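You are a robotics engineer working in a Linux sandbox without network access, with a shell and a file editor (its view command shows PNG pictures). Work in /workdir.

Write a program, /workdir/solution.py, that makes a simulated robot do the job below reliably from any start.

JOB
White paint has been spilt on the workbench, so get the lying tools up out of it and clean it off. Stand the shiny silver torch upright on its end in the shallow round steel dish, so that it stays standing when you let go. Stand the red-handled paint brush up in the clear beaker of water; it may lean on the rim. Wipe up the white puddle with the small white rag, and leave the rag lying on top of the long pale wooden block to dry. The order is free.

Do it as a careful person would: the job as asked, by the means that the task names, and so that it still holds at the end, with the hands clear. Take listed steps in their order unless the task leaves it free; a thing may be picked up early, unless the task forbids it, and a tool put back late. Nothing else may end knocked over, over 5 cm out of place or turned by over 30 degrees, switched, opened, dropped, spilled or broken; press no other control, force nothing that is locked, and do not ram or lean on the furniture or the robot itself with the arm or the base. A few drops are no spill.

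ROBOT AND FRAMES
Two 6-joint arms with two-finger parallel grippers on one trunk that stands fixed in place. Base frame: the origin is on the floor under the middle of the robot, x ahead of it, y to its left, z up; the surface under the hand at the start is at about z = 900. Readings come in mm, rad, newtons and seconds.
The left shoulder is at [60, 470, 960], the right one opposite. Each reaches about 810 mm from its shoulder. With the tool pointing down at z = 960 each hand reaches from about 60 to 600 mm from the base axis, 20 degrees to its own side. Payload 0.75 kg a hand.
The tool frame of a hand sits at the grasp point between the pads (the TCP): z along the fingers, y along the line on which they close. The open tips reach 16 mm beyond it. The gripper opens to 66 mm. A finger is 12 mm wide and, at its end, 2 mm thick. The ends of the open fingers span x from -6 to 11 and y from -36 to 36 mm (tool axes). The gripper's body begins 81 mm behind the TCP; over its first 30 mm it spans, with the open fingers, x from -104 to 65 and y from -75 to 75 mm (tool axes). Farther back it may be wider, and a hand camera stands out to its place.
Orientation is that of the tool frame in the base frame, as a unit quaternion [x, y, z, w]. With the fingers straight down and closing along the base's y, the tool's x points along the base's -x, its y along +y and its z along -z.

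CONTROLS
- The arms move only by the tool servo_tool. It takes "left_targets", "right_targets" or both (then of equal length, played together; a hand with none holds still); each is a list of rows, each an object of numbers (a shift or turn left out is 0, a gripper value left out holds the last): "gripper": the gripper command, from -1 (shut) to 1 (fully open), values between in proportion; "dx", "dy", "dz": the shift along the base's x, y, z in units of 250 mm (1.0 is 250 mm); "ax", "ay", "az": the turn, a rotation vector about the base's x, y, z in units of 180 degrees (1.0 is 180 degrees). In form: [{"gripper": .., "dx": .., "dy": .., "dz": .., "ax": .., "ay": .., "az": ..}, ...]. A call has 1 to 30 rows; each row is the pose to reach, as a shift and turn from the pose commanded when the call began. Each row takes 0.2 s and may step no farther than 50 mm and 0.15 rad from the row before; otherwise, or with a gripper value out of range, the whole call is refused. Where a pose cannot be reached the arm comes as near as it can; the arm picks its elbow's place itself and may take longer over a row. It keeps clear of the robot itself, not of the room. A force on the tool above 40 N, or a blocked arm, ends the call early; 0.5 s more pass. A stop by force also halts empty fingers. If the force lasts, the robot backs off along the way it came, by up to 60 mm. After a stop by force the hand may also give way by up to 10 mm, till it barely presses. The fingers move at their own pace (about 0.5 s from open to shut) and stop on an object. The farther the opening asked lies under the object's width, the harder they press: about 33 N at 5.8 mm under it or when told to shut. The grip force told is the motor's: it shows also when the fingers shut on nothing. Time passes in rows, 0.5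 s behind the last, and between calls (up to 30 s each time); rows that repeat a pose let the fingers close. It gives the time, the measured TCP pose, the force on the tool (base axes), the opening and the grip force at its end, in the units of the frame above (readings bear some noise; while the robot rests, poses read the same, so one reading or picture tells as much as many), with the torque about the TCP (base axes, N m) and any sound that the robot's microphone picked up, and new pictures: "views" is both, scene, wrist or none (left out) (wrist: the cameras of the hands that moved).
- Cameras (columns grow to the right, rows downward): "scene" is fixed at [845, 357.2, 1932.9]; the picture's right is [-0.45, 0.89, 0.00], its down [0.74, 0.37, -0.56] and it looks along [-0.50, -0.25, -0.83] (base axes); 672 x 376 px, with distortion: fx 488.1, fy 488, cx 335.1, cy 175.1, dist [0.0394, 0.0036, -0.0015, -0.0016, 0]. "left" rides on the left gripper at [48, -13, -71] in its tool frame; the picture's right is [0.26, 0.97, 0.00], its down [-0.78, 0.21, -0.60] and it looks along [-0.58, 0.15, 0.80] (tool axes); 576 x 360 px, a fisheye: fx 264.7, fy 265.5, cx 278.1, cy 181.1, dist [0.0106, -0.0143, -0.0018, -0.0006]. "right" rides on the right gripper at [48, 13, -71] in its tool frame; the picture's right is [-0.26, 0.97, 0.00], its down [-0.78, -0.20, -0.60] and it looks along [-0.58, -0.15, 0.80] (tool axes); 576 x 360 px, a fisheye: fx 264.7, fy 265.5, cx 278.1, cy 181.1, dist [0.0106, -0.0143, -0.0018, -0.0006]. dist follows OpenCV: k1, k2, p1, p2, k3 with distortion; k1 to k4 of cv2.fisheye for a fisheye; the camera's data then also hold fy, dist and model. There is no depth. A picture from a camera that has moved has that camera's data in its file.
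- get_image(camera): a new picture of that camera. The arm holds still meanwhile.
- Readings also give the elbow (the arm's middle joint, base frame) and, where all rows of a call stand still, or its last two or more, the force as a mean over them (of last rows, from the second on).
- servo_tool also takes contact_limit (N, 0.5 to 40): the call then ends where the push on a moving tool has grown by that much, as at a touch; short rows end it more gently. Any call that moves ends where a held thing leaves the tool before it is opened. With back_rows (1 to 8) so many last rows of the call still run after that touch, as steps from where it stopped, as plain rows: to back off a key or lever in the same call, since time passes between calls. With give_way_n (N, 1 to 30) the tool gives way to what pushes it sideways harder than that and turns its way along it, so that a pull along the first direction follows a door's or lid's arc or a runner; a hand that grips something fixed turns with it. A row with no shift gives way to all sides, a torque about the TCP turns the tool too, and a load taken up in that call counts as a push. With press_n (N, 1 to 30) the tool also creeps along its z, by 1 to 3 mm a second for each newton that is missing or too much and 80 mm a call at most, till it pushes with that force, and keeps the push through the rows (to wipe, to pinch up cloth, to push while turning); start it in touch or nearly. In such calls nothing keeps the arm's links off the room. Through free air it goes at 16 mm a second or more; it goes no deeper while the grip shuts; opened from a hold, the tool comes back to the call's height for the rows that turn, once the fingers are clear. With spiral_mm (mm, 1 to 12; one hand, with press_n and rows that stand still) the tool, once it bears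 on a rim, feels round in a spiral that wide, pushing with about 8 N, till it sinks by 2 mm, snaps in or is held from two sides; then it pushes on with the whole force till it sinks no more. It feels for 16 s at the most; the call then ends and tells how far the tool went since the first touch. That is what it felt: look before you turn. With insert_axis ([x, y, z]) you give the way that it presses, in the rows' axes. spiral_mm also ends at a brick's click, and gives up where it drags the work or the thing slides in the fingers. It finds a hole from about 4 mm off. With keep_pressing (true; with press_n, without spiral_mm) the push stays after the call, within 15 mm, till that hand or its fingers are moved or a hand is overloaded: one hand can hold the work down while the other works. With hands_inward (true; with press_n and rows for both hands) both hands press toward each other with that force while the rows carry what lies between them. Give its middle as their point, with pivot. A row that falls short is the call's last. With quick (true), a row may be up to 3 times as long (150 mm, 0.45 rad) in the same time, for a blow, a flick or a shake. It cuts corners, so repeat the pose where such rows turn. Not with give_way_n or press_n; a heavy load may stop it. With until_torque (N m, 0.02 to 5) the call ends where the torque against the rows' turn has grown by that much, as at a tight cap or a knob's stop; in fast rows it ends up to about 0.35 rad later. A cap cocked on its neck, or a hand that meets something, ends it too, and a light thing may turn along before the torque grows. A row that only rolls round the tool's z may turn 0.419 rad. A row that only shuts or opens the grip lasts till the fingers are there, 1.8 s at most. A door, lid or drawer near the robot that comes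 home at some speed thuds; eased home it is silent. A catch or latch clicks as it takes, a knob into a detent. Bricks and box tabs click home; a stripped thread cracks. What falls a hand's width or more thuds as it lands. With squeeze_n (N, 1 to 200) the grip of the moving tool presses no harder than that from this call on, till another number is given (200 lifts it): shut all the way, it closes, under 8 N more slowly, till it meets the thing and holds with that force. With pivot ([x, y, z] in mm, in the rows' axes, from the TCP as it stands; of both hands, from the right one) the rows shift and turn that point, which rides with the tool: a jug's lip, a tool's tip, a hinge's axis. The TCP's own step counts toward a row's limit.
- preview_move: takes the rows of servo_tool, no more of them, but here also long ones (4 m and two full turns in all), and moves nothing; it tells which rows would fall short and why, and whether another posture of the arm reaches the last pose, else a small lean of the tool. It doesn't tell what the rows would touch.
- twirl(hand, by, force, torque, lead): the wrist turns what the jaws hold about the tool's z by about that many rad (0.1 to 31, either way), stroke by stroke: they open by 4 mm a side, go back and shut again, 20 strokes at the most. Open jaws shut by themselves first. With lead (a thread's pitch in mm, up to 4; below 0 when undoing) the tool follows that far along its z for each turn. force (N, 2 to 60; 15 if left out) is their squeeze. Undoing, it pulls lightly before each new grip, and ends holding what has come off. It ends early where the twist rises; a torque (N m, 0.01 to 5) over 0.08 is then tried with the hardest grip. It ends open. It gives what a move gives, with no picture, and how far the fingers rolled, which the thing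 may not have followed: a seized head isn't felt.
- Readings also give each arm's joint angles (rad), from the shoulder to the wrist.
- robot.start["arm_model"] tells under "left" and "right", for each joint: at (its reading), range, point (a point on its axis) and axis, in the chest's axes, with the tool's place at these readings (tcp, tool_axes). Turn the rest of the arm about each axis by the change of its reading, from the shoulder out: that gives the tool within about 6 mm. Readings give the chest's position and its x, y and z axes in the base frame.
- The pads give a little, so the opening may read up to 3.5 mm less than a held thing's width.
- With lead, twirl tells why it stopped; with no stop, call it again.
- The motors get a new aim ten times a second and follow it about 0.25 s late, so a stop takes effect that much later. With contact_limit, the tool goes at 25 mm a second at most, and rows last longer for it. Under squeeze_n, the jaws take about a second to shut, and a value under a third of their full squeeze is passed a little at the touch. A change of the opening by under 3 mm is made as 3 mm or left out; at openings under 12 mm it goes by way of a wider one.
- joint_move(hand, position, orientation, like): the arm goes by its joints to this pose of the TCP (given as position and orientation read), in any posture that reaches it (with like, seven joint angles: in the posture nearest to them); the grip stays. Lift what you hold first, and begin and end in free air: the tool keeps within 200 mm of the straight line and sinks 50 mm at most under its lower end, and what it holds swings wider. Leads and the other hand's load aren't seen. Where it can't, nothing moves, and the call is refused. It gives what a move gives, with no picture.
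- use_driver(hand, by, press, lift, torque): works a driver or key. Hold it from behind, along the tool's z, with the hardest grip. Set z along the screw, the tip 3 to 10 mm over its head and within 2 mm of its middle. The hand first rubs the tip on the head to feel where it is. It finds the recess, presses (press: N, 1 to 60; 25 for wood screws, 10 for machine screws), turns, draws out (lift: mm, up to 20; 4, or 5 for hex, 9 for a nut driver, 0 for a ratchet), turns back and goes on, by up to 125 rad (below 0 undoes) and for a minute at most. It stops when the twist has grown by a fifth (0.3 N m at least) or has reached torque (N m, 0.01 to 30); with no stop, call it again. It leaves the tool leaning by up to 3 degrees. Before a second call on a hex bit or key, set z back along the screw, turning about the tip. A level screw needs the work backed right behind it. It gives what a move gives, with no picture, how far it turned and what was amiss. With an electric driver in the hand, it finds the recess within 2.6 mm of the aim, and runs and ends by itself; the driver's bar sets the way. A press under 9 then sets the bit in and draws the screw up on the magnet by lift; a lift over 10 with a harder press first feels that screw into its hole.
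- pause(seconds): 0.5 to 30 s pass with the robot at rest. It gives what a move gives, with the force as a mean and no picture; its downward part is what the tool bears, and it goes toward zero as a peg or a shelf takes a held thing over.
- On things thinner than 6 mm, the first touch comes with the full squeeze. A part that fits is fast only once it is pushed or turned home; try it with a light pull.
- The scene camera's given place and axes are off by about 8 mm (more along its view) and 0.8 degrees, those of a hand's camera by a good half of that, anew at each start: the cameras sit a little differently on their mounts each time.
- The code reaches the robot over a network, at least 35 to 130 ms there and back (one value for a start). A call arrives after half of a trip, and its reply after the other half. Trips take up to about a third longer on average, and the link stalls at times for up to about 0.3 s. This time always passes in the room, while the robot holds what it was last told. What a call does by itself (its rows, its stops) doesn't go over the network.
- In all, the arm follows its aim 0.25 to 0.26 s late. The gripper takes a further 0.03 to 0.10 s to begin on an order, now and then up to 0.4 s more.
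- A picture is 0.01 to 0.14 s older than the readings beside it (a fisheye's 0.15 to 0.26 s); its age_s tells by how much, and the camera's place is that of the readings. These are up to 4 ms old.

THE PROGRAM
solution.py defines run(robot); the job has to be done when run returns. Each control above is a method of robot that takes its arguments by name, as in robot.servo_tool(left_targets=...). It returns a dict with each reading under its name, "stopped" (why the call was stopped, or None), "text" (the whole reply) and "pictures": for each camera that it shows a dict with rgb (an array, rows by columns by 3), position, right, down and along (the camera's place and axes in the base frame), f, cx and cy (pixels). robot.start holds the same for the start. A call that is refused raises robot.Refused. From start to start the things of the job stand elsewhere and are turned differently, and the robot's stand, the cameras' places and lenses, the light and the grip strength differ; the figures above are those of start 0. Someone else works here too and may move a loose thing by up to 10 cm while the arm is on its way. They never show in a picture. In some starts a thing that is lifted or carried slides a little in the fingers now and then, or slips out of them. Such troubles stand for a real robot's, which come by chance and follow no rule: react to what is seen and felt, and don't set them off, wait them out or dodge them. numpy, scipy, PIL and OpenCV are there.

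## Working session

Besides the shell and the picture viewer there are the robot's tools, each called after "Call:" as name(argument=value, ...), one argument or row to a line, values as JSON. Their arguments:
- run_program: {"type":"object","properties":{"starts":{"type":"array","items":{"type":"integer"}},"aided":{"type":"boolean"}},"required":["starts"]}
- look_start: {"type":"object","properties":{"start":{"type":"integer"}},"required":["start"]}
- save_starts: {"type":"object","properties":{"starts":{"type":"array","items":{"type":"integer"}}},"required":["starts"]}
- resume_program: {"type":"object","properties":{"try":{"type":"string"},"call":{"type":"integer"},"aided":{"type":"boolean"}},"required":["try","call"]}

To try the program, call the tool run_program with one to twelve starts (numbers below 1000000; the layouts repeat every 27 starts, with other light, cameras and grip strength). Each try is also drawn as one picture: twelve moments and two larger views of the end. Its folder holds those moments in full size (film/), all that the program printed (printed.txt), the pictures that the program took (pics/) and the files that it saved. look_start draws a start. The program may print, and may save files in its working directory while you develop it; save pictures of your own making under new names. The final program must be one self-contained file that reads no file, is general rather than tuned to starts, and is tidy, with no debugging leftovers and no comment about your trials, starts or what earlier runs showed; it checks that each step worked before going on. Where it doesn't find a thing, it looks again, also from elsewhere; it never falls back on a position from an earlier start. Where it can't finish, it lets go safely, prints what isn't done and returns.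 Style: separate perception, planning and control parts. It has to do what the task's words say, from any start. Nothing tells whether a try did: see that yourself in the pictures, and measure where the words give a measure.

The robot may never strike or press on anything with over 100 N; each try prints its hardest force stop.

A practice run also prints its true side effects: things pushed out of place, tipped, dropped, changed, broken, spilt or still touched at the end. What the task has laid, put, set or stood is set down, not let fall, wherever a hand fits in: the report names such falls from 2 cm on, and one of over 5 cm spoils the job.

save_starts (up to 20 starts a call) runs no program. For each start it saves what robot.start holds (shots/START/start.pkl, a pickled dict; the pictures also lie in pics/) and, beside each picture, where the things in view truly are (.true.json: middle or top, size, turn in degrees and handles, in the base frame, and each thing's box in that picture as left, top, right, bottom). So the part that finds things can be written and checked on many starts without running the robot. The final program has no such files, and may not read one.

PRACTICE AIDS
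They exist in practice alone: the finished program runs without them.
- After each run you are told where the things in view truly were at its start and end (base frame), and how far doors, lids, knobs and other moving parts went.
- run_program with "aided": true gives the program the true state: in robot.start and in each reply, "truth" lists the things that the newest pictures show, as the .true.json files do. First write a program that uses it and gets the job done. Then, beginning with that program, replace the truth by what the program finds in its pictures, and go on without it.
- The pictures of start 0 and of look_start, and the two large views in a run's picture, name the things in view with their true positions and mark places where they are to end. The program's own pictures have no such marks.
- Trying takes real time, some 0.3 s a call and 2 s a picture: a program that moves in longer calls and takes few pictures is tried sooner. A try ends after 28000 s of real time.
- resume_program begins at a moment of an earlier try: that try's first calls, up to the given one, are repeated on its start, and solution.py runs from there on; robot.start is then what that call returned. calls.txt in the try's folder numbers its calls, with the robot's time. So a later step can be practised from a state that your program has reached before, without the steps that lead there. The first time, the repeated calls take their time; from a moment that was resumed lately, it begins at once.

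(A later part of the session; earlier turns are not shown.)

```bash
cd /workdir && ls dev dev/src dev/exp && wc -l dev/src/*.py && cat dev/sum.py && ls runs | tail -12
```

```text
dev:
build.sh
cam.py
crops.py
devtail.py
exp
lastpics.py
layouts.py
lib.py
montage.py
paintview.py
pics.py
puddle.py
reg.py
src
sum.py
t1.py
t10.py
t11.py
t12.py
t13.py
t14.py
t15.py
t16.py
t17.py
t18.py
t2.py
t3.py
t4.py
t5.py
t6.py
t7.py
t8.py
t9.py
tplan.py
tplan2.py
truth_table.py
wet.py

dev/exp:
base.py
e1.py
e2.py
e3.py
e4.py
e5.py
e6.py
e7.py
e8.py
e9.py
f1.py
mk.sh
replay.py
short.py
w1.py
w2.py
w3.py
w4.py
x1.py
x2.py
x3.py

dev/src:
10_geometry.py
20_views.py
25_shapes.py
27_eyes.py
30_planning.py
40_control.py
50_job.py
  250 dev/src/10_geometry.py
  242 dev/src/20_views.py
  215 dev/src/25_shapes.py
  188 dev/src/27_eyes.py
  282 dev/src/30_planning.py
  190 dev/src/40_control.py
  280 dev/src/50_job.py
 1647 total
import sys,re,glob
for run in [r for a in sys.argv[1:] for r in sorted(glob.glob('/workdir/runs/%s*'%a),key=lambda r:int(r.split('start')[1]))]:
    L=open(run+'/notes.txt').read().split('\n'); print('==',run.split('/')[-1],L[-2])
    m={}
    for l in L:
        g=re.match(r'\d+ t\d+ (rest|held|stand) (\w+) .*?m(-?\d\.\d\d)',l)
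        if g: m.setdefault(g[1][0]+g[2],[]).append(g[3][-2:] if g[3][0]!='-' else '00')
    print('  ',' '.join('%s:%s'%(k,','.join(v)) for k,v in m.items()))
    print('   plan',' '.join(''.join(l.split()[3:5])+l.split()[5][4:] for l in L if ' plan ' in l),'| paint',','.join(l.split()[3] for l in L if ' paint ' in l))
    for l in L:
        if 'PRINT' in l or 'STOP' in l or 'SOUND' in l or 'touch False' in l: print('  ',l.replace('stopped in ','')[:105])
030_start0
031_start0
031_start2
032_start2
033_start0
033_start2
034_start1
034_start10
034_start6
034_start7
034_start8
034_start9
```

```bash
cd /workdir && cat dev/src/50_job.py
```

```text
# ======================================================================================
# The job
# ======================================================================================

PARKED = {side: Pose(SHOULDERS[side] + (220, 0, 240), pointing(0, 0)) for side in SIDES}
SURVEY_POINTS = {"left": ((450, 400), (470, 130)), "right": ((450, -380), (450, -110))}
# Surveys take turns at these viewpoints: how much farther out they look, and from how far aside.
SURVEY_VARIANTS = ((0, 0.0), (70, 0.3), (-50, -0.3))
SQUEEZES = {"torch": 200, "brush": 200, "rag": 2}
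RAG_PINCH, RAG_RELEASE = 12.0, 42.0
WIPING_ROUNDS = 20
TRIES_PER_CHORE = 5


class Job:
    """Does the chores one by one. After a setback it lets go, surveys the bench and tries again."""

    def __init__(self, robot):
        self.link = Link(robot)
        self.hands = {side: Hand(self.link, side) for side in SIDES}
        self.eyes = Eyes(self.link, self.hands)
        self.variants = itertools.cycle(SURVEY_VARIANTS)
        self.picked_from = None
        self.wiped, self.paint_left = False, []

    # --- Getting about ---

    def other(self, hand):
        return next(other for other in self.hands.values() if other is not hand)

    def planner(self, hand, without=None, keep_clear=()):
        balls = np.vstack([self.other(hand).balls(), *keep_clear])
        return Planner(hand.arm, hand.q, Obstacles(self.eyes.things, balls, (without, hand.held)))

    def go(self, hand, goal):
        """Takes the hand to a pose by a free way."""
        planner = self.planner(hand)
        joints = None if goal is None else planner.joints(goal)
        if joints is None:
            raise Setback(f"the {hand.side} arm cannot reach the place")
        hand.travel(planner.route(joints, hand.load), gently=bool(hand.held))

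    def park(self, *hands):
        for hand in hands or self.hands.values():
            if hand.pose.distance_to(PARKED[hand.side]) > 30 or hand.pose.angle_to(PARKED[hand.side]) > 0.3:
                self.go(hand, PARKED[hand.side])

    def watch(self, hand, point, height=300.0, sidestep=0.0, keep_clear=()):
        """Takes the hand's camera to where it sees the point, if there is room."""
        lookout = self.planner(hand, keep_clear=keep_clear).lookout(on_bench(point), height, sidestep)
        if lookout is not None:
            self.go(hand, lookout)

    # --- Looking ---

    def survey(self):
        outward, sidestep = next(self.variants)
        self.park()
        scene, = self.eyes.look("scene")
        views = []
        for side, hand in self.hands.items():
            for x, y in SURVEY_POINTS[side]:
                self.watch(hand, (x + outward, y), sidestep=sidestep * JOINT_SIGNS[side][0])
                views += self.eyes.look(side)
            self.park(hand)
        self.eyes.take_stock(scene, views)

    def place_of(self, name):
        if name not in self.eyes.things:
            raise Setback(f"the {name} was not found")
        return self.eyes.things[name]

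    def follow(self, name, *cameras):
        if not self.eyes.follow(name, self.eyes.look(*cameras)):
            raise Setback(f"the {name} is no longer in sight")

    # --- Handling ---

    def fetch(self, name, goal, sequels):
        """Picks a thing up with the hand that can best go on with it, while the other one watches the goal."""
        plans = [(*plan_grasp(self.planner(hand, name), name, self.place_of(name), sequels), hand)
                 for hand in self.hands.values()]
        cost, grasp, sequel, hand = min(plans, key=cost_of)
        if math.isinf(cost):
            raise Setback(f"no hand can take the {name} to its place")
        needed = [hand.arm.balls(hand.arm.joints(pose)) + (0, 0, 0, 45) for pose in [grasp.tool, *sequel.poses]]
        self.watch(self.other(hand), goal.p, 260, keep_clear=needed)
        for _ in range(3):
            if self.pick(hand, name, grasp):
                return hand
            self.watch(hand, grasp.thing.p, 240)
            self.follow(name, hand.side, "scene")
            cost, grasp, _ = plan_grasp(self.planner(hand, name), name, self.place_of(name), sequels)
            if math.isinf(cost):
                break
        raise Setback(f"the {name} has moved")

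    def pick(self, hand, name, grasp):
        """Grips a lying thing and lifts it. Returns False if, on the way, it is not seen where it was."""
        self.go(hand, grasp.look)
        for _ in range(3):
            arrived = hand.pose.distance_to(grasp.near) < 10
            if not self.eyes.confirm(name, self.eyes.look(hand.side)):
                return False
            grasp = grasp.following(self.place_of(name))
            if arrived:
                break
            hand.settle(grasp.near)
        if name == "torch":
            hand.settle(grasp.tool.shifted(14 * UP), within=2)
            hand.slide(grasp.tool, step=4)
        else:
            hand.touch_down(grasp.tool, 3, keep=3)
        self.eyes.note_gripped(name)
        if name == "rag":
            hand.grip(RAG_PINCH)
        hand.grip(squeeze=SQUEEZES[name])
        if not hand.grips(name):
            raise Setback(f"the fingers missed the {name}")
        self.picked_from = grasp.tool @ grasp.hold
        hand.held, hand.hold = name, grasp.hold if name == "rag" else hand.pose.inverse() @ self.picked_from
        hand.slide(hand.pose.shifted(12 * UP), step=4)
        hand.slide(hand.pose.shifted(60 * UP))
        self.check_grip(hand)
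        return True

    def check_grip(self, hand, view=None):
        if not hand.grips(hand.held):
            raise Setback(f"the {hand.held} is no longer in the fingers")
        if hand.held != "rag" and not self.eyes.check_hold(hand, view or self.eyes.look(hand.side)[0]):
            raise Setback(f"the {hand.held} does not sit well in the fingers")

    def hover(self, hand, options):
        """Brings the held thing over its goal, till a fresh look finds both where they are thought to be."""
        goal, watchers, stepped_aside = GOALS[hand.held], (self.other(hand).side, "scene"), False
        for looks in range(7):
            placing = cheapest(options(self.place_of(goal), self.planner(hand), hand.hold))
            if placing is None:
                raise Setback(f"the {goal} is out of reach")
            distance, angle = hand.pose.distance_to(placing.hover), hand.pose.angle_to(placing.hover)
            if not looks or distance > 60 or angle > 0.4:
                self.go(hand, placing.hover)
            hand.settle(placing.hover)
            if looks and distance < 12 and angle < 0.1:
                return placing
            own, *others = self.eyes.look(hand.side, *watchers)
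            self.check_grip(hand, own)
            if not self.eyes.follow(goal, others) and not stepped_aside:
                self.go(hand, self.planner(hand).aside(hand.pose))
                self.follow(goal, *watchers)
                stepped_aside = True
        raise Setback(f"the {hand.held} does not come to rest over the {goal}")

    def verify(self, hand, name):
        """Checks from near by, and if need be from above, that the thing is in its place."""
        if not self.eyes.check_placed(name, self.eyes.look(hand.side)):
            hand.slide(hand.pose.shifted(80 * UP), step=20)
            self.watch(hand, self.place_of(GOALS[name]).p, 330)
            if not self.eyes.check_placed(name, self.eyes.look(hand.side, self.other(hand).side, "scene")):
                raise Setback(f"the {name} did not stay in its place")

    def let_go(self, hand):
        """Lays what the hand still holds back where it was picked up, and backs the open fingers out."""
        if hand.held and hand.grips(hand.held):
            seat = self.picked_from @ hand.hold.inverse()
            seat.p[2] = max(seat.p[2], BENCH + tip_depth(seat))
            if hand.pose.distance_to(seat) > 90:
                hand.slide(hand.pose.shifted((20 + BEAKER_HEIGHT * (hand.held == "brush")) * UP), step=8)
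            self.go(hand, seat.shifted(50 * UP))
            hand.touch_down(seat, 2)
        hand.release()
        if hand.pose.p[2] < BENCH + BRUSH_LENGTH:
            hand.slide(backed_out(hand.pose))

    # --- The chores ---

    def stand(self, name):
        """Stands the torch in the dish or the brush in the beaker."""
        options, goal = partial(standing_options, name), self.place_of(GOALS[name])
        hand = self.fetch(name, goal, partial(options, goal))
        if name == "brush":
            hand.slide(hand.pose.shifted(70 * UP), step=18)
        placing = self.hover(hand, options)
        for height in np.arange(placing.rise - 35, 0, -50):
            hand.slide(placing.seat.shifted(height * UP), step=8)
            self.check_grip(hand)
            placing = replace(placing, hold=hand.hold)
        if name == "torch":
            hand.touch_down(placing.seat, 3)
        else:
            hand.settle(placing.seat.shifted(14 * UP), within=2)
            hand.slide(placing.seat, step=3)
        hand.release()
        self.eyes.things[name] = placing.thing
        hand.slide(backed_out(hand.pose))
        self.verify(hand, name)

    def wipe(self, hand):
        """Wipes the puddle, then dabs at the rest for as long as the rag takes more: a wet rag would smear it."""
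        puddle, cameras = self.place_of("puddle"), (self.other(hand).side, "scene")
        least, idle = math.inf, 0
        for count in range(WIPING_ROUNDS):
            wiping = cheapest(wiping_options(puddle, self.planner(hand), hand.hold))
            if wiping is None:
                raise Setback("the puddle is out of reach")
            self.go(hand, wiping.aside)
            self.check_grip(hand)
            paint = Paint(self.eyes.look(*cameras), puddle.p)
            if not paint.in_sight:
                raise Setback("the puddle is hidden")
            self.paint_left.append(paint.area)
            wet = paint.area < 0.45 * self.paint_left[0] or count > 5
            least, idle = (paint.area, 0) if paint.area < least - 25 else (least, idle + wet)
            if paint.area < 30 or idle == 3:
                break
            for poses in [[wiping.dab(paint.deepest, count)]] if wet else wiping.strokes(count):
                self.stroke(hand, poses)
        self.wiped = True

    def stroke(self, hand, poses):
        """Draws the rag through the poses, or lets it soak if there is only one."""
        self.go(hand, poses[0].shifted(40 * UP))
        if not hand.touch_down(poses[0], 4, keep=1):
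            raise Setback("the rag does not reach the bench")
        if len(poses) == 1:
            self.link.rest(30)
        else:
            hand.rub(*[pose.shifted((hand.pose.p[2] - poses[0].p[2] - 1) * UP) for pose in poses], step=2.4)
        hand.slide(hand.pose.shifted(45 * UP))

    def clean(self):
        """Wipes the puddle up and lays the rag on the block."""
        puddle = None if self.wiped else self.place_of("puddle")
        block = self.place_of("block")
        hand = self.fetch("rag", puddle or block, partial(wiping_options, puddle) if puddle else partial(laying_options, block))
        if not self.wiped:
            self.wipe(hand)
        placing = self.hover(hand, laying_options)
        hand.touch_down(placing.seat, 1)
        hand.slide(hand.pose.shifted(2 * UP), step=2)
        hand.release(RAG_RELEASE)
        hand.slide(hand.pose.shifted(25 * UP), in_view_of(hand.pose))
        hand.release()
        self.verify(hand, "rag")

    def open_chores(self):
        chores = {"the torch does not stand in the dish": ("torch" in self.eyes.placed, partial(self.stand, "torch")),
                  "the puddle is not wiped, or the rag not on the block": (self.wiped and "rag" in self.eyes.placed, self.clean),
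                  "the brush does not stand in the beaker": ("brush" in self.eyes.placed, partial(self.stand, "brush"))}
        return {lack: chore for lack, (done, chore) in chores.items() if not done}

    def attempt(self, step, *arguments):
        try:
            step(*arguments)
        except Setback as setback:
            print(f"Setback: {setback}.")
            return False
        return True

    def do(self):
        tries = collections.Counter()
        while True:
            self.attempt(self.survey)
            chores = {lack: chore for lack, chore in self.open_chores().items() if tries[lack] < TRIES_PER_CHORE}
            if not chores:
                break
            for lack in sorted(chores, key=lambda lack: tries[lack] // 2):
                tries[lack] += 1
                if not (self.attempt(chores[lack]) and self.attempt(self.park)):
                    for hand in self.hands.values():
                        self.attempt(self.let_go, hand)
                    break
        for lack in self.open_chores():
            print(f"Not done: {lack}.")


def run(robot):
    Job(robot).do()
```

```bash
cd /workdir && cat dev/src/10_geometry.py dev/src/20_views.py
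```

```text
"""Clears a paint spill: torch into the dish, brush into the beaker, puddle wiped, rag on the block.

The parts, in order: geometry, perception, planning, control, and the job that ties them together.
Lengths are in mm and angles in rad. Poses are in the base frame unless a name says otherwise.
"""
import collections
import copy
import itertools
import math
from dataclasses import dataclass, replace
from functools import partial

import cv2
import numpy as np
from scipy.spatial.transform import Rotation

# ======================================================================================
# Geometry
# ======================================================================================

BENCH = 900.0
UP = np.array([0.0, 0.0, 1.0])
SIDES = ("left", "right")


def rot_x(angle):
    c, s = math.cos(angle), math.sin(angle)
    return np.array([[1, 0, 0], [0, c, -s], [0, s, c]])


def rot_y(angle):
    c, s = math.cos(angle), math.sin(angle)
    return np.array([[c, 0, s], [0, 1, 0], [-s, 0, c]])


def rot_z(angle):
    c, s = math.cos(angle), math.sin(angle)
    return np.array([[c, -s, 0], [s, c, 0], [0, 0, 1]])


def turn_matrix(vector):
    return cv2.Rodrigues(np.asarray(vector, float))[0]


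def turn_vector(matrix):
    return Rotation.from_matrix(matrix).as_rotvec()


def heading(yaw):
    return np.array([math.cos(yaw), math.sin(yaw), 0.0])


def bearing(vector):
    return math.atan2(vector[1], vector[0])


def length(vectors):
    return np.linalg.norm(vectors, axis=-1)


def pointing(yaw, tilt):
    """Tool axes with the fingers down, swung forward by `tilt` toward `yaw`."""
    return rot_z(yaw) @ rot_y(math.pi - tilt)


class Pose:
    """A place `p` and the axes `R` (as columns) of a frame."""

    def __init__(self, p, R=None):
        self.p = np.array(p, float)
        self.R = np.eye(3) if R is None else np.array(R, float)

    def __matmul__(self, other):
        return Pose(self.p + self.R @ other.p, self.R @ other.R)

    def inverse(self):
        return Pose(-self.p @ self.R, self.R.T)

    def apply(self, points):
        return np.asarray(points, float) @ self.R.T + self.p

    def shifted(self, shift):
        return Pose(self.p + shift, self.R)

    def distance_to(self, other):
        return length(other.p - self.p)

    def angle_to(self, other):
        return math.acos(np.clip((np.trace(self.R.T @ other.R) - 1) / 2, -1, 1))

    def toward(self, other, share):
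        return self.offset_by(share * self.offset_to(other))

    def offset_to(self, other):
        """The shift and the turn (as a rotation vector) that lead to the other pose."""
        return np.concatenate([other.p - self.p, turn_vector(other.R @ self.R.T)])

    def offset_by(self, offset):
        return Pose(self.p + offset[:3], turn_matrix(offset[3:]) @ self.R)

    @property
    def yaw(self):
        return bearing(self.R[:, 0])


# --- The arms. Joints: waist, shoulder, elbow, forearm roll, wrist pitch, wrist roll. ---

SHOULDERS = {"left": np.array([60.0, 470.0, 960.0]), "right": np.array([60.0, -470.0, 960.0])}
JOINT_SIGNS = {"left": np.array([-1, 1, 1, -1, 1, -1]), "right": np.ones(6)}
JOINT_LOW = np.array([-3.054, -1.815, 0.035, -3.054, -1.833, -3.054])
JOINT_HIGH = np.array([3.054, 1.222, 3.107, 3.054, 2.199, 3.054])
UPPER_ARM, FOREARM, HAND_LENGTH, ELBOW_OFFSET = 305.9, 300.0, 199.8, 0.196
FULL_GAP = 66.0


def arm_shape(side, q):
    """The elbow's place, the wrist's place and the tool's pose at the joint angles q."""
    waist = rot_z(q[0])
    elbow = SHOULDERS[side] + waist @ rot_y(q[1] + ELBOW_OFFSET)[:, 2] * UPPER_ARM
    forearm = waist @ rot_y(q[1] + q[2])
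    wrist = elbow + forearm[:, 2] * FOREARM
    axes = forearm @ rot_z(q[3]) @ rot_y(q[4]) @ rot_z(q[5])
    return elbow, wrist, Pose(wrist + axes[:, 2] * HAND_LENGTH, axes)


def joints_for(side, tool):
    """The joint angles for a tool pose (elbow up, wrist unflipped), or None if it lies too far off."""
    reach = tool.p - tool.R[:, 2] * HAND_LENGTH - SHOULDERS[side]
    cos_bend = (reach @ reach - UPPER_ARM ** 2 - FOREARM ** 2) / (2 * UPPER_ARM * FOREARM)
    if abs(cos_bend) >= 1:
        return None
    bend = math.acos(cos_bend)
    lean = (math.atan2(length(reach[:2]), reach[2])
            - math.atan2(FOREARM * math.sin(bend), UPPER_ARM + FOREARM * cos_bend))
    waist = bearing(reach)
    wrist = (rot_z(waist) @ rot_y(lean + bend)).T @ tool.R
    return np.array([waist, lean - ELBOW_OFFSET, bend + ELBOW_OFFSET, bearing(wrist[:, 2]),
                     math.acos(np.clip(wrist[2, 2], -1, 1)), math.atan2(wrist[2, 1], -wrist[2, 0])])


def ball_row(start, end, count):
    """Balls (x, y, z, radius) spread evenly between two balls."""
    return np.linspace(start, end, count)


def moved_balls(pose, balls):
    return np.column_stack([pose.apply(balls[:, :3]), balls[:, 3]])


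FINGER_BALLS = np.vstack([ball_row((2, s * 35, 10, 6), (0, s * 50, -62, 22), 5) for s in (-1, 1)])
# Two convex pieces that enclose a finger, as sections (z, span in x, span in y outward from its pad).
FINGER_SECTIONS = (((19, (-8, 14), (-4, 7)), (-48, (-24, 29), (-1, 27)), (-75, (-30, 29), (2, 30))),
                   ((-36, (-10, 28), (2, 38)), (-75, (-40, 30), (2, 52))))
CAMERA_MOUNT_BALLS = np.array([(-82, -15, -103, 22), (-82, 15, -103, 22), (-86, 0, -125, 28)], float)
PALM_BALLS = np.vstack([
    [(x, y, -101, 20) for x in (-45, 0, 35) for y in (-55, 0, 55)],
    [(48, -13, -78, 20), (48, 13, -78, 20), (0, 0, -140, 48)],
    CAMERA_MOUNT_BALLS])


def arm_balls(side, q, fingers=True):
    """Balls that enclose an arm from the middle of its upper arm on."""
    elbow, wrist, tool = arm_shape(side, q)
    links = [ball_row((*(SHOULDERS[side] + elbow) / 2, 40), (*elbow, 60), 3),
             ball_row((*elbow, 55), (*wrist, 42), 7), moved_balls(tool, PALM_BALLS)]
    return np.vstack(links + [moved_balls(tool, FINGER_BALLS)] * fingers)


class Calibration:
    """How an arm truly lies against its joint readings, learned from where its camera is found to be.

    The unknowns: six joint offsets, the sag of shoulder, elbow and wrist under their load,
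    the arm's place on the bench map, and the camera's seat on the hand.
    """

    SPREAD = np.array([0.025, 0.02, 0.025, 0.05, 0.05, 0.04, 0.008, 0.008, 0.008,
                       4, 4, 3, 3, 3, 3, 0.008, 0.008, 0.008])
    NOISE = np.array([1.5, 1.5, 1.5, 0.006, 0.006, 0.006])

    def __init__(self, side):
        self.side = side
        self.unknowns = np.zeros(len(self.SPREAD))
        self.covariance = np.diag(self.SPREAD ** 2)

    @staticmethod
    def _offsets(q, unknowns):
        upper, fore = math.sin(q[1] + ELBOW_OFFSET), math.sin(q[1] + q[2])
        hand = fore * math.cos(q[4]) + math.cos(q[1] + q[2]) * math.sin(q[4]) * math.cos(q[3])
        loads = np.array([1.7 * upper + fore + 0.2 * hand, fore + 0.2 * hand, hand * math.cos(q[3])])
        offsets = unknowns[:6].copy()
        offsets[[1, 2, 4]] += unknowns[6:9] * loads
        return offsets

    def _tool(self, q, unknowns):
        return arm_shape(self.side, q + self._offsets(q, unknowns))[2].shifted(unknowns[9:12])

    def _carrier(self, q, unknowns):
        return self._tool(q, unknowns) @ Pose(unknowns[12:15], turn_matrix(unknowns[15:]))

    def tool(self, q):
        """The true pose of the tool."""
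        return self._tool(q, self.unknowns)

    def carrier(self, q):
        """The pose that the tool would have if its camera sat just where it is said to."""
        return self._carrier(q, self.unknowns)

    def balls(self, q, fingers=True):
        return arm_balls(self.side, q + self._offsets(q, self.unknowns), fingers) + (*self.unknowns[9:12], 0)

    def joints(self, tool):
        """The joint readings at which the tool truly has this pose, or None if it is out of reach."""
        q = joints_for(self.side, tool.shifted(-self.unknowns[9:12]))
        if q is None:
            return None
        q = q - self._offsets(q, self.unknowns)
        return q if (q > JOINT_LOW).all() and (q < JOINT_HIGH).all() else None

    def learn(self, q, carrier):
        expected = self.carrier(q)
        slope = np.column_stack([expected.offset_to(self._carrier(q, self.unknowns + step)) * 1e5
                                 for step in 1e-5 * np.eye(len(self.SPREAD))])
        spread = self.covariance @ slope.T
        gain = spread @ np.linalg.inv(slope @ spread + np.diag(self.NOISE ** 2))
        self.unknowns = self.unknowns + gain @ expected.offset_to(carrier)
        self.covariance = self.covariance - gain @ spread.T


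# --- The things. A long thing's x runs from its middle to the end it is to stand on. ---

TORCH_LENGTH, TORCH_HEAD = 167.0, 21.0
BRUSH_LENGTH, BRUSH_WIDTH, BRUSH_THICKNESS = 220.0, 51.0, 17.0
DISH_RADIUS, DISH_HEIGHT, DISH_FLOOR = 75.0, 41.5, 12.5
BEAKER_RADIUS, BEAKER_HEIGHT, BEAKER_FLOOR, BEAKER_WATER = 47.0, 120.0, 4.0, 68.0
BLOCK_LENGTH, BLOCK_WIDTH, BLOCK_HEIGHT = 160.0, 60.0, 20.0
RAG_LENGTH, RAG_WIDTH = 96.0, 45.0

THING_BALLS = {
    "torch": ball_row((-66, 0, 0, 19), (64, 0, 0, 25), 6),
    "brush": np.vstack([ball_row((-98, 0, 0, 12), (10, 0, 0, 14), 6),
                        *(ball_row((30, y, 0, 13), (99, y, 0, 13), 4) for y in (-14, 14))]),
    "block": np.vstack([ball_row((-62, y, 0, 20), (62, y, 0, 20), 6) for y in (-13, 13)]),
    "rag": ball_row((-30, 0, 0, 20), (30, 0, 0, 20), 3),
}
FOOT_DOWN = rot_y(math.pi / 2)
# How each thing rests on the bench: the height of its middle (of a vessel: of its foot) and its axes at yaw 0.
RESTING = {"torch": (19.0, rot_y(-0.05)), "brush": (8.5, np.eye(3)), "block": (BLOCK_HEIGHT / 2, np.eye(3)),
           "rag": (3.0, np.eye(3)), "dish": (0.0, FOOT_DOWN), "beaker": (0.0, FOOT_DOWN), "puddle": (0.0, FOOT_DOWN)}
GOALS = {"torch": "dish", "brush": "beaker", "rag": "block"}
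VESSELS = {"dish": (DISH_RADIUS, DISH_HEIGHT), "beaker": (BEAKER_RADIUS, BEAKER_HEIGHT)}


# ======================================================================================
# Perception: pictures, and where their cameras truly were
# ======================================================================================

class Grid:
    """A raster over the bench, with rows along x and columns along y."""

    def __init__(self, low, high, step):
        self.low, self.step = np.array(low[:2], float), step
        axes = [np.arange(a, b, step) for a, b in zip(low[:2], high[:2])]
        self.xy = np.stack(np.meshgrid(*axes, indexing="ij"), axis=-1)

    @classmethod
    def around(cls, point, reach, step):
        return cls(point[:2] - reach, point[:2] + reach + step / 2, step)

    def at_height(self, z):
        return np.dstack([self.xy, np.full(self.xy.shape[:2], z)])

    def place(self, index):
        return self.low + np.asarray(index) * self.step


def blurred(image, sigma):
    return cv2.GaussianBlur(image, (0, 0), sigma)


def grown(mask, pixels):
    """The mask grown by so many pixels; shrunk if the number is negative."""
    disc = cv2.getStructuringElement(cv2.MORPH_ELLIPSE, (2 * abs(pixels) + 1,) * 2)
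    return (cv2.dilate if pixels > 0 else cv2.erode)(mask.astype(np.uint8), disc) > 0


class View:
    """A picture with its camera. `free` marks the pixels that the robot does not cover."""

    def __init__(self, picture):
        self.rgb = self.colour = np.asarray(picture["rgb"], np.float32)
        u, _, v = np.linalg.svd(np.array([picture["right"], picture["down"], picture["along"]], float).T)
        self.pose = Pose(picture["position"], u @ v)
        self.focal = np.array([picture["f"], picture.get("fy", picture["f"])])
        self.centre = np.array([picture["cx"], picture["cy"]])
        self.dist = np.array(picture["dist"], float)
        self.fisheye = picture.get("model") == "fisheye"
        rows, columns = np.indices(self.rgb.shape[:2])
        self.lit = np.hypot(columns - self.centre[0], rows - self.centre[1]) < 1.07 * self.focal[0]
        self.free = self.lit.copy()
        self.carrier, self.mount = self.pose, Pose((0, 0, 0))
        self.side = self.q = self.clues = None

    def mount_on(self, side, q, read):
        """Notes that the camera rides on a hand with these joint angles and this read pose."""
        self.side, self.q, self.carrier, self.mount = side, q, read, read.inverse() @ self.pose

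    def carry_to(self, carrier):
        self.carrier, self.pose = carrier, carrier @ self.mount

    def directions(self, points):
        """The points in the camera's own axes."""
        return (np.asarray(points, float) - self.pose.p) @ self.pose.R

    def project(self, points):
        x, y, z = np.moveaxis(self.directions(points), -1, 0)
        k = self.dist
        if self.fisheye:
            radius = np.hypot(x, y) + 1e-9
            angle = np.minimum(np.arctan2(radius, z), 1.5)
            a2 = angle * angle
            scale = angle * (1 + a2 * (k[0] + a2 * (k[1] + a2 * (k[2] + a2 * k[3])))) / radius
            u, v = x * scale, y * scale
        else:
            x, y = np.clip(x / np.maximum(z, 1), -2, 2), np.clip(y / np.maximum(z, 1), -2, 2)
            r2 = x * x + y * y
            scale = 1 + r2 * (k[0] + r2 * (k[1] + r2 * k[4]))
            u = x * scale + 2 * k[2] * x * y + k[3] * (r2 + 2 * x * x)
            v = y * scale + 2 * k[3] * x * y + k[2] * (r2 + 2 * y * y)
        return np.stack([u, v], axis=-1) * self.focal + self.centre

    def sample(self, images, points):
        """The values of each image at a 2-D array of points; zero outside the picture."""
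        pixels = self.project(points).astype(np.float32)
        return [cv2.remap(np.asarray(image, np.float32), pixels, None, cv2.INTER_LINEAR) for image in images]

    def pixel_size(self, points):
        """How much of a level surface one pixel spans at these points."""
        offset = np.asarray(points) - self.pose.p
        distance = length(offset)
        return distance / self.focal[0] * np.sqrt(distance / np.maximum(np.abs(offset[..., 2]), 1))

    def hide(self, corners):
        """Marks what the convex body with these corners covers."""
        corners = corners[self.directions(corners)[:, 2] > 5]
        if len(corners) > 2:
            covered = np.zeros(self.free.shape, np.uint8)
            cv2.fillConvexPoly(covered, cv2.convexHull(self.project(corners).round().astype(np.int32)), 1)
            self.free &= covered == 0

    def hide_balls(self, balls):
        shell = np.array([v for v in itertools.product((-1, 0, 1), repeat=3) if any(v)], float)
        for ball in balls:
            self.hide(ball[:3] + ball[3] * shell / length(shell)[:, None])

    def hide_fingers(self, read, gap):
        for side, sections in itertools.product((-1, 1), FINGER_SECTIONS):
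            self.hide(read.apply([(x, side * (gap / 2 + y), z) for z, xs, ys in sections for x in xs for y in ys]))

    def unmasked(self):
        """The same view with nothing hidden, for what lies between the fingers."""
        view = copy.copy(self)
        view.free, view.clues = self.lit, None
        return view

    def balance(self):
        """Scales the colours so that the bare bench is (1, 1, 1)."""
        colour, free = self.sample([blurred(self.rgb, 1.0), self.free], Grid((360, -560), (680, 560), 4).at_height(BENCH))
        colour = colour[free > 0.99] if (free > 0.99).sum() > 100 else self.rgb[self.free]
        gray = colour.mean(axis=1)
        self.colour = self.rgb / np.median(colour[gray <= 1.8 * np.percentile(gray, 25)], axis=0).clip(5)


def robust_fit(residuals, start, spread, scales):
    """Fits parameters to 2-D residuals that hold outliers; a prior of width `spread` draws them to zero."""
    x = np.array(start, float)
    for scale in np.repeat(scales, 3):
        r = residuals(x)
        slope = np.stack([(residuals(x + step) - r) * 1e3 for step in np.diag(spread * 1e-3)], axis=-1)
        weight = 1 / (1 + (r * r).sum(axis=1) / scale ** 2)
        normal = np.einsum("n,nai,naj->ij", weight, slope, slope) + np.eye(len(x))
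        x -= spread * np.linalg.solve(normal, np.einsum("n,nai,na->i", weight, slope, r) + x / spread)
    return x


def bench_hits(camera, directions):
    """Where rays, given in the camera's own axes, meet the bench top."""
    rays = directions @ camera.R.T
    return (camera.p + rays * (BENCH - camera.p[2]) / rays[:, 2:])[:, :2]


def on_bench(xy, height=0.0):
    xy = np.asarray(xy)[..., :2]
    return np.concatenate([xy, np.full((*xy.shape[:-1], 1), BENCH + height)], axis=-1)


class BenchMap:
    """The mottling of the bench top from above. Matching it tells where a camera truly is.

    It is built from several views at once, which are corrected against each other on the way.
    """

    GRID = Grid((240, -640), (880, 620), 2.0)
    PATCH = 11
    PASSES = ((44, (10, 4, 1.5)), (12, (2, 1)), (6, (1, 0.7)))

    def __init__(self, views):
        given = [view.carrier for view in views]
        spread = np.concatenate([np.repeat((6.0, 0.06) if view.fisheye else (8.0, 0.014), 3) for view in views])
        heights = np.array([view.pose.p[2] - BENCH for view in views])
        offsets = np.zeros(len(spread))
        for search, scales in self.PASSES:
            textures = [self._texture(view) for view in views]
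            ties = []
            for i, j in itertools.combinations(range(len(views)), 2):
                here, there = self._match(textures[i], textures[j], search)
                ties.append((i, j, views[i].directions(on_bench(here)), views[j].directions(on_bench(there))))

            def residuals(x):
                cameras = [carrier.offset_by(offset) @ view.mount
                           for view, carrier, offset in zip(views, given, x.reshape(-1, 6))]
                # Without this factor, lowering all cameras would pass for a better fit.
                scale = np.sqrt(heights / np.abs([camera.p[2] - BENCH for camera in cameras]))
                return np.vstack([(bench_hits(cameras[i], a) - bench_hits(cameras[j], b)) * scale[i] * scale[j]
                                  for i, j, a, b in ties])

            offsets = robust_fit(residuals, offsets, spread, scales)
            for view, carrier, offset in zip(views, given, offsets.reshape(-1, 6)):
                view.carry_to(carrier.offset_by(offset))
        self.total = self.weight = np.zeros(self.GRID.xy.shape[:2], np.float32)
        for view in views:
            self.add(view)

    def add(self, view):
        texture, seen = self._texture(view)
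        weight = (seen / np.maximum(view.pixel_size(self.GRID.at_height(BENCH)), 1.0) ** 2).astype(np.float32)
        self.total, self.weight = self.total + weight * texture, self.weight + weight

    def register(self, view):
        """Corrects the view's camera. Returns False, and leaves it as it was, if too little matches."""
        known = (self.total / np.maximum(self.weight, 1e-6), self.weight > 0)
        expected, offset = view.carrier, np.zeros(6)
        for search, scales in ((20, (6, 3, 1.5)), self.PASSES[-1]):
            seen, mapped = self._match(self._texture(view), known, search)
            directions = view.directions(on_bench(seen))

            def residuals(x):
                return bench_hits(expected.offset_by(x) @ view.mount, directions) - mapped

            offset = robust_fit(residuals, offset, np.repeat((4.0, 0.025), 3), scales)
            view.carry_to(expected.offset_by(offset))
        view.inliers = int((length(residuals(offset)) < 1.5).sum())
        view.offset = offset
        if view.inliers < 45:
            view.carry_to(expected)
        return view.inliers >= 45

    def _texture(self, view):
        """The fine light and dark of the bare bench, and where the view shows it."""
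        points = self.GRID.at_height(BENCH)
        colour = blurred(view.colour, 0.7)
        gray = colour.mean(axis=2)
        bare = view.free & (gray > 0.35) & (gray < 1.8) & (np.ptp(colour, axis=2) < 0.3 * gray + 0.05)
        shade, seen = view.sample([np.log(gray + 0.08), grown(bare, -2)], points)
        seen = (seen > 0.99) & (length(points - view.pose.p) < 2.4 * (view.pose.p[2] - BENCH))
        mask = seen.astype(np.float32)
        fine, coarse = (blurred(shade * mask, mm / self.GRID.step) / (blurred(mask, mm / self.GRID.step) + 1e-3)
                        for mm in (1.5, 7))
        return np.clip(fine - coarse, -0.08, 0.08) * mask, seen

    def _match(self, first, second, search):
        """Places in the first texture and the places in the second that look the same."""
        (a, a_seen), (b, b_seen) = first, second
        half, reach = self.PATCH, self.PATCH + int(search / self.GRID.step)
        a_share, b_share = (cv2.blur(m.astype(np.float32), (2 * half + 1,) * 2) for m in (a_seen, b_seen))
        usable = np.argwhere((a_share > 0.75) & (b_share > 0.5))
        inside = ((usable >= half) & (usable < np.array(a.shape) - half)).all(axis=1)
        stride = int(np.clip(math.sqrt(len(usable) / 150), 4, 14))
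        pairs = []
        for i, j in usable[inside & (usable % stride == 0).all(axis=1)]:
            top, left = max(i - reach, 0), max(j - reach, 0)
            score = cv2.matchTemplate(b[top:i + reach + 1, left:j + reach + 1],
                                      a[i - half:i + half + 1, j - half:j + half + 1], cv2.TM_CCOEFF_NORMED)
            _, best, _, (x, y) = cv2.minMaxLoc(score)
            if best > 0.5 and 0 < x < score.shape[1] - 1 and 0 < y < score.shape[0] - 1:
                pairs.append((i, j, top + half + y + peak_offset(*score[y - 1:y + 2, x]),
                              left + half + x + peak_offset(*score[y, x - 1:x + 2])))
        pairs = np.reshape(pairs, (-1, 4))
        return self.GRID.place(pairs[:, :2]), self.GRID.place(pairs[:, 2:])


def peak_offset(before, peak, after):
    return 0.5 * (before - after) / min(before - 2 * peak + after, -1e-6)
```

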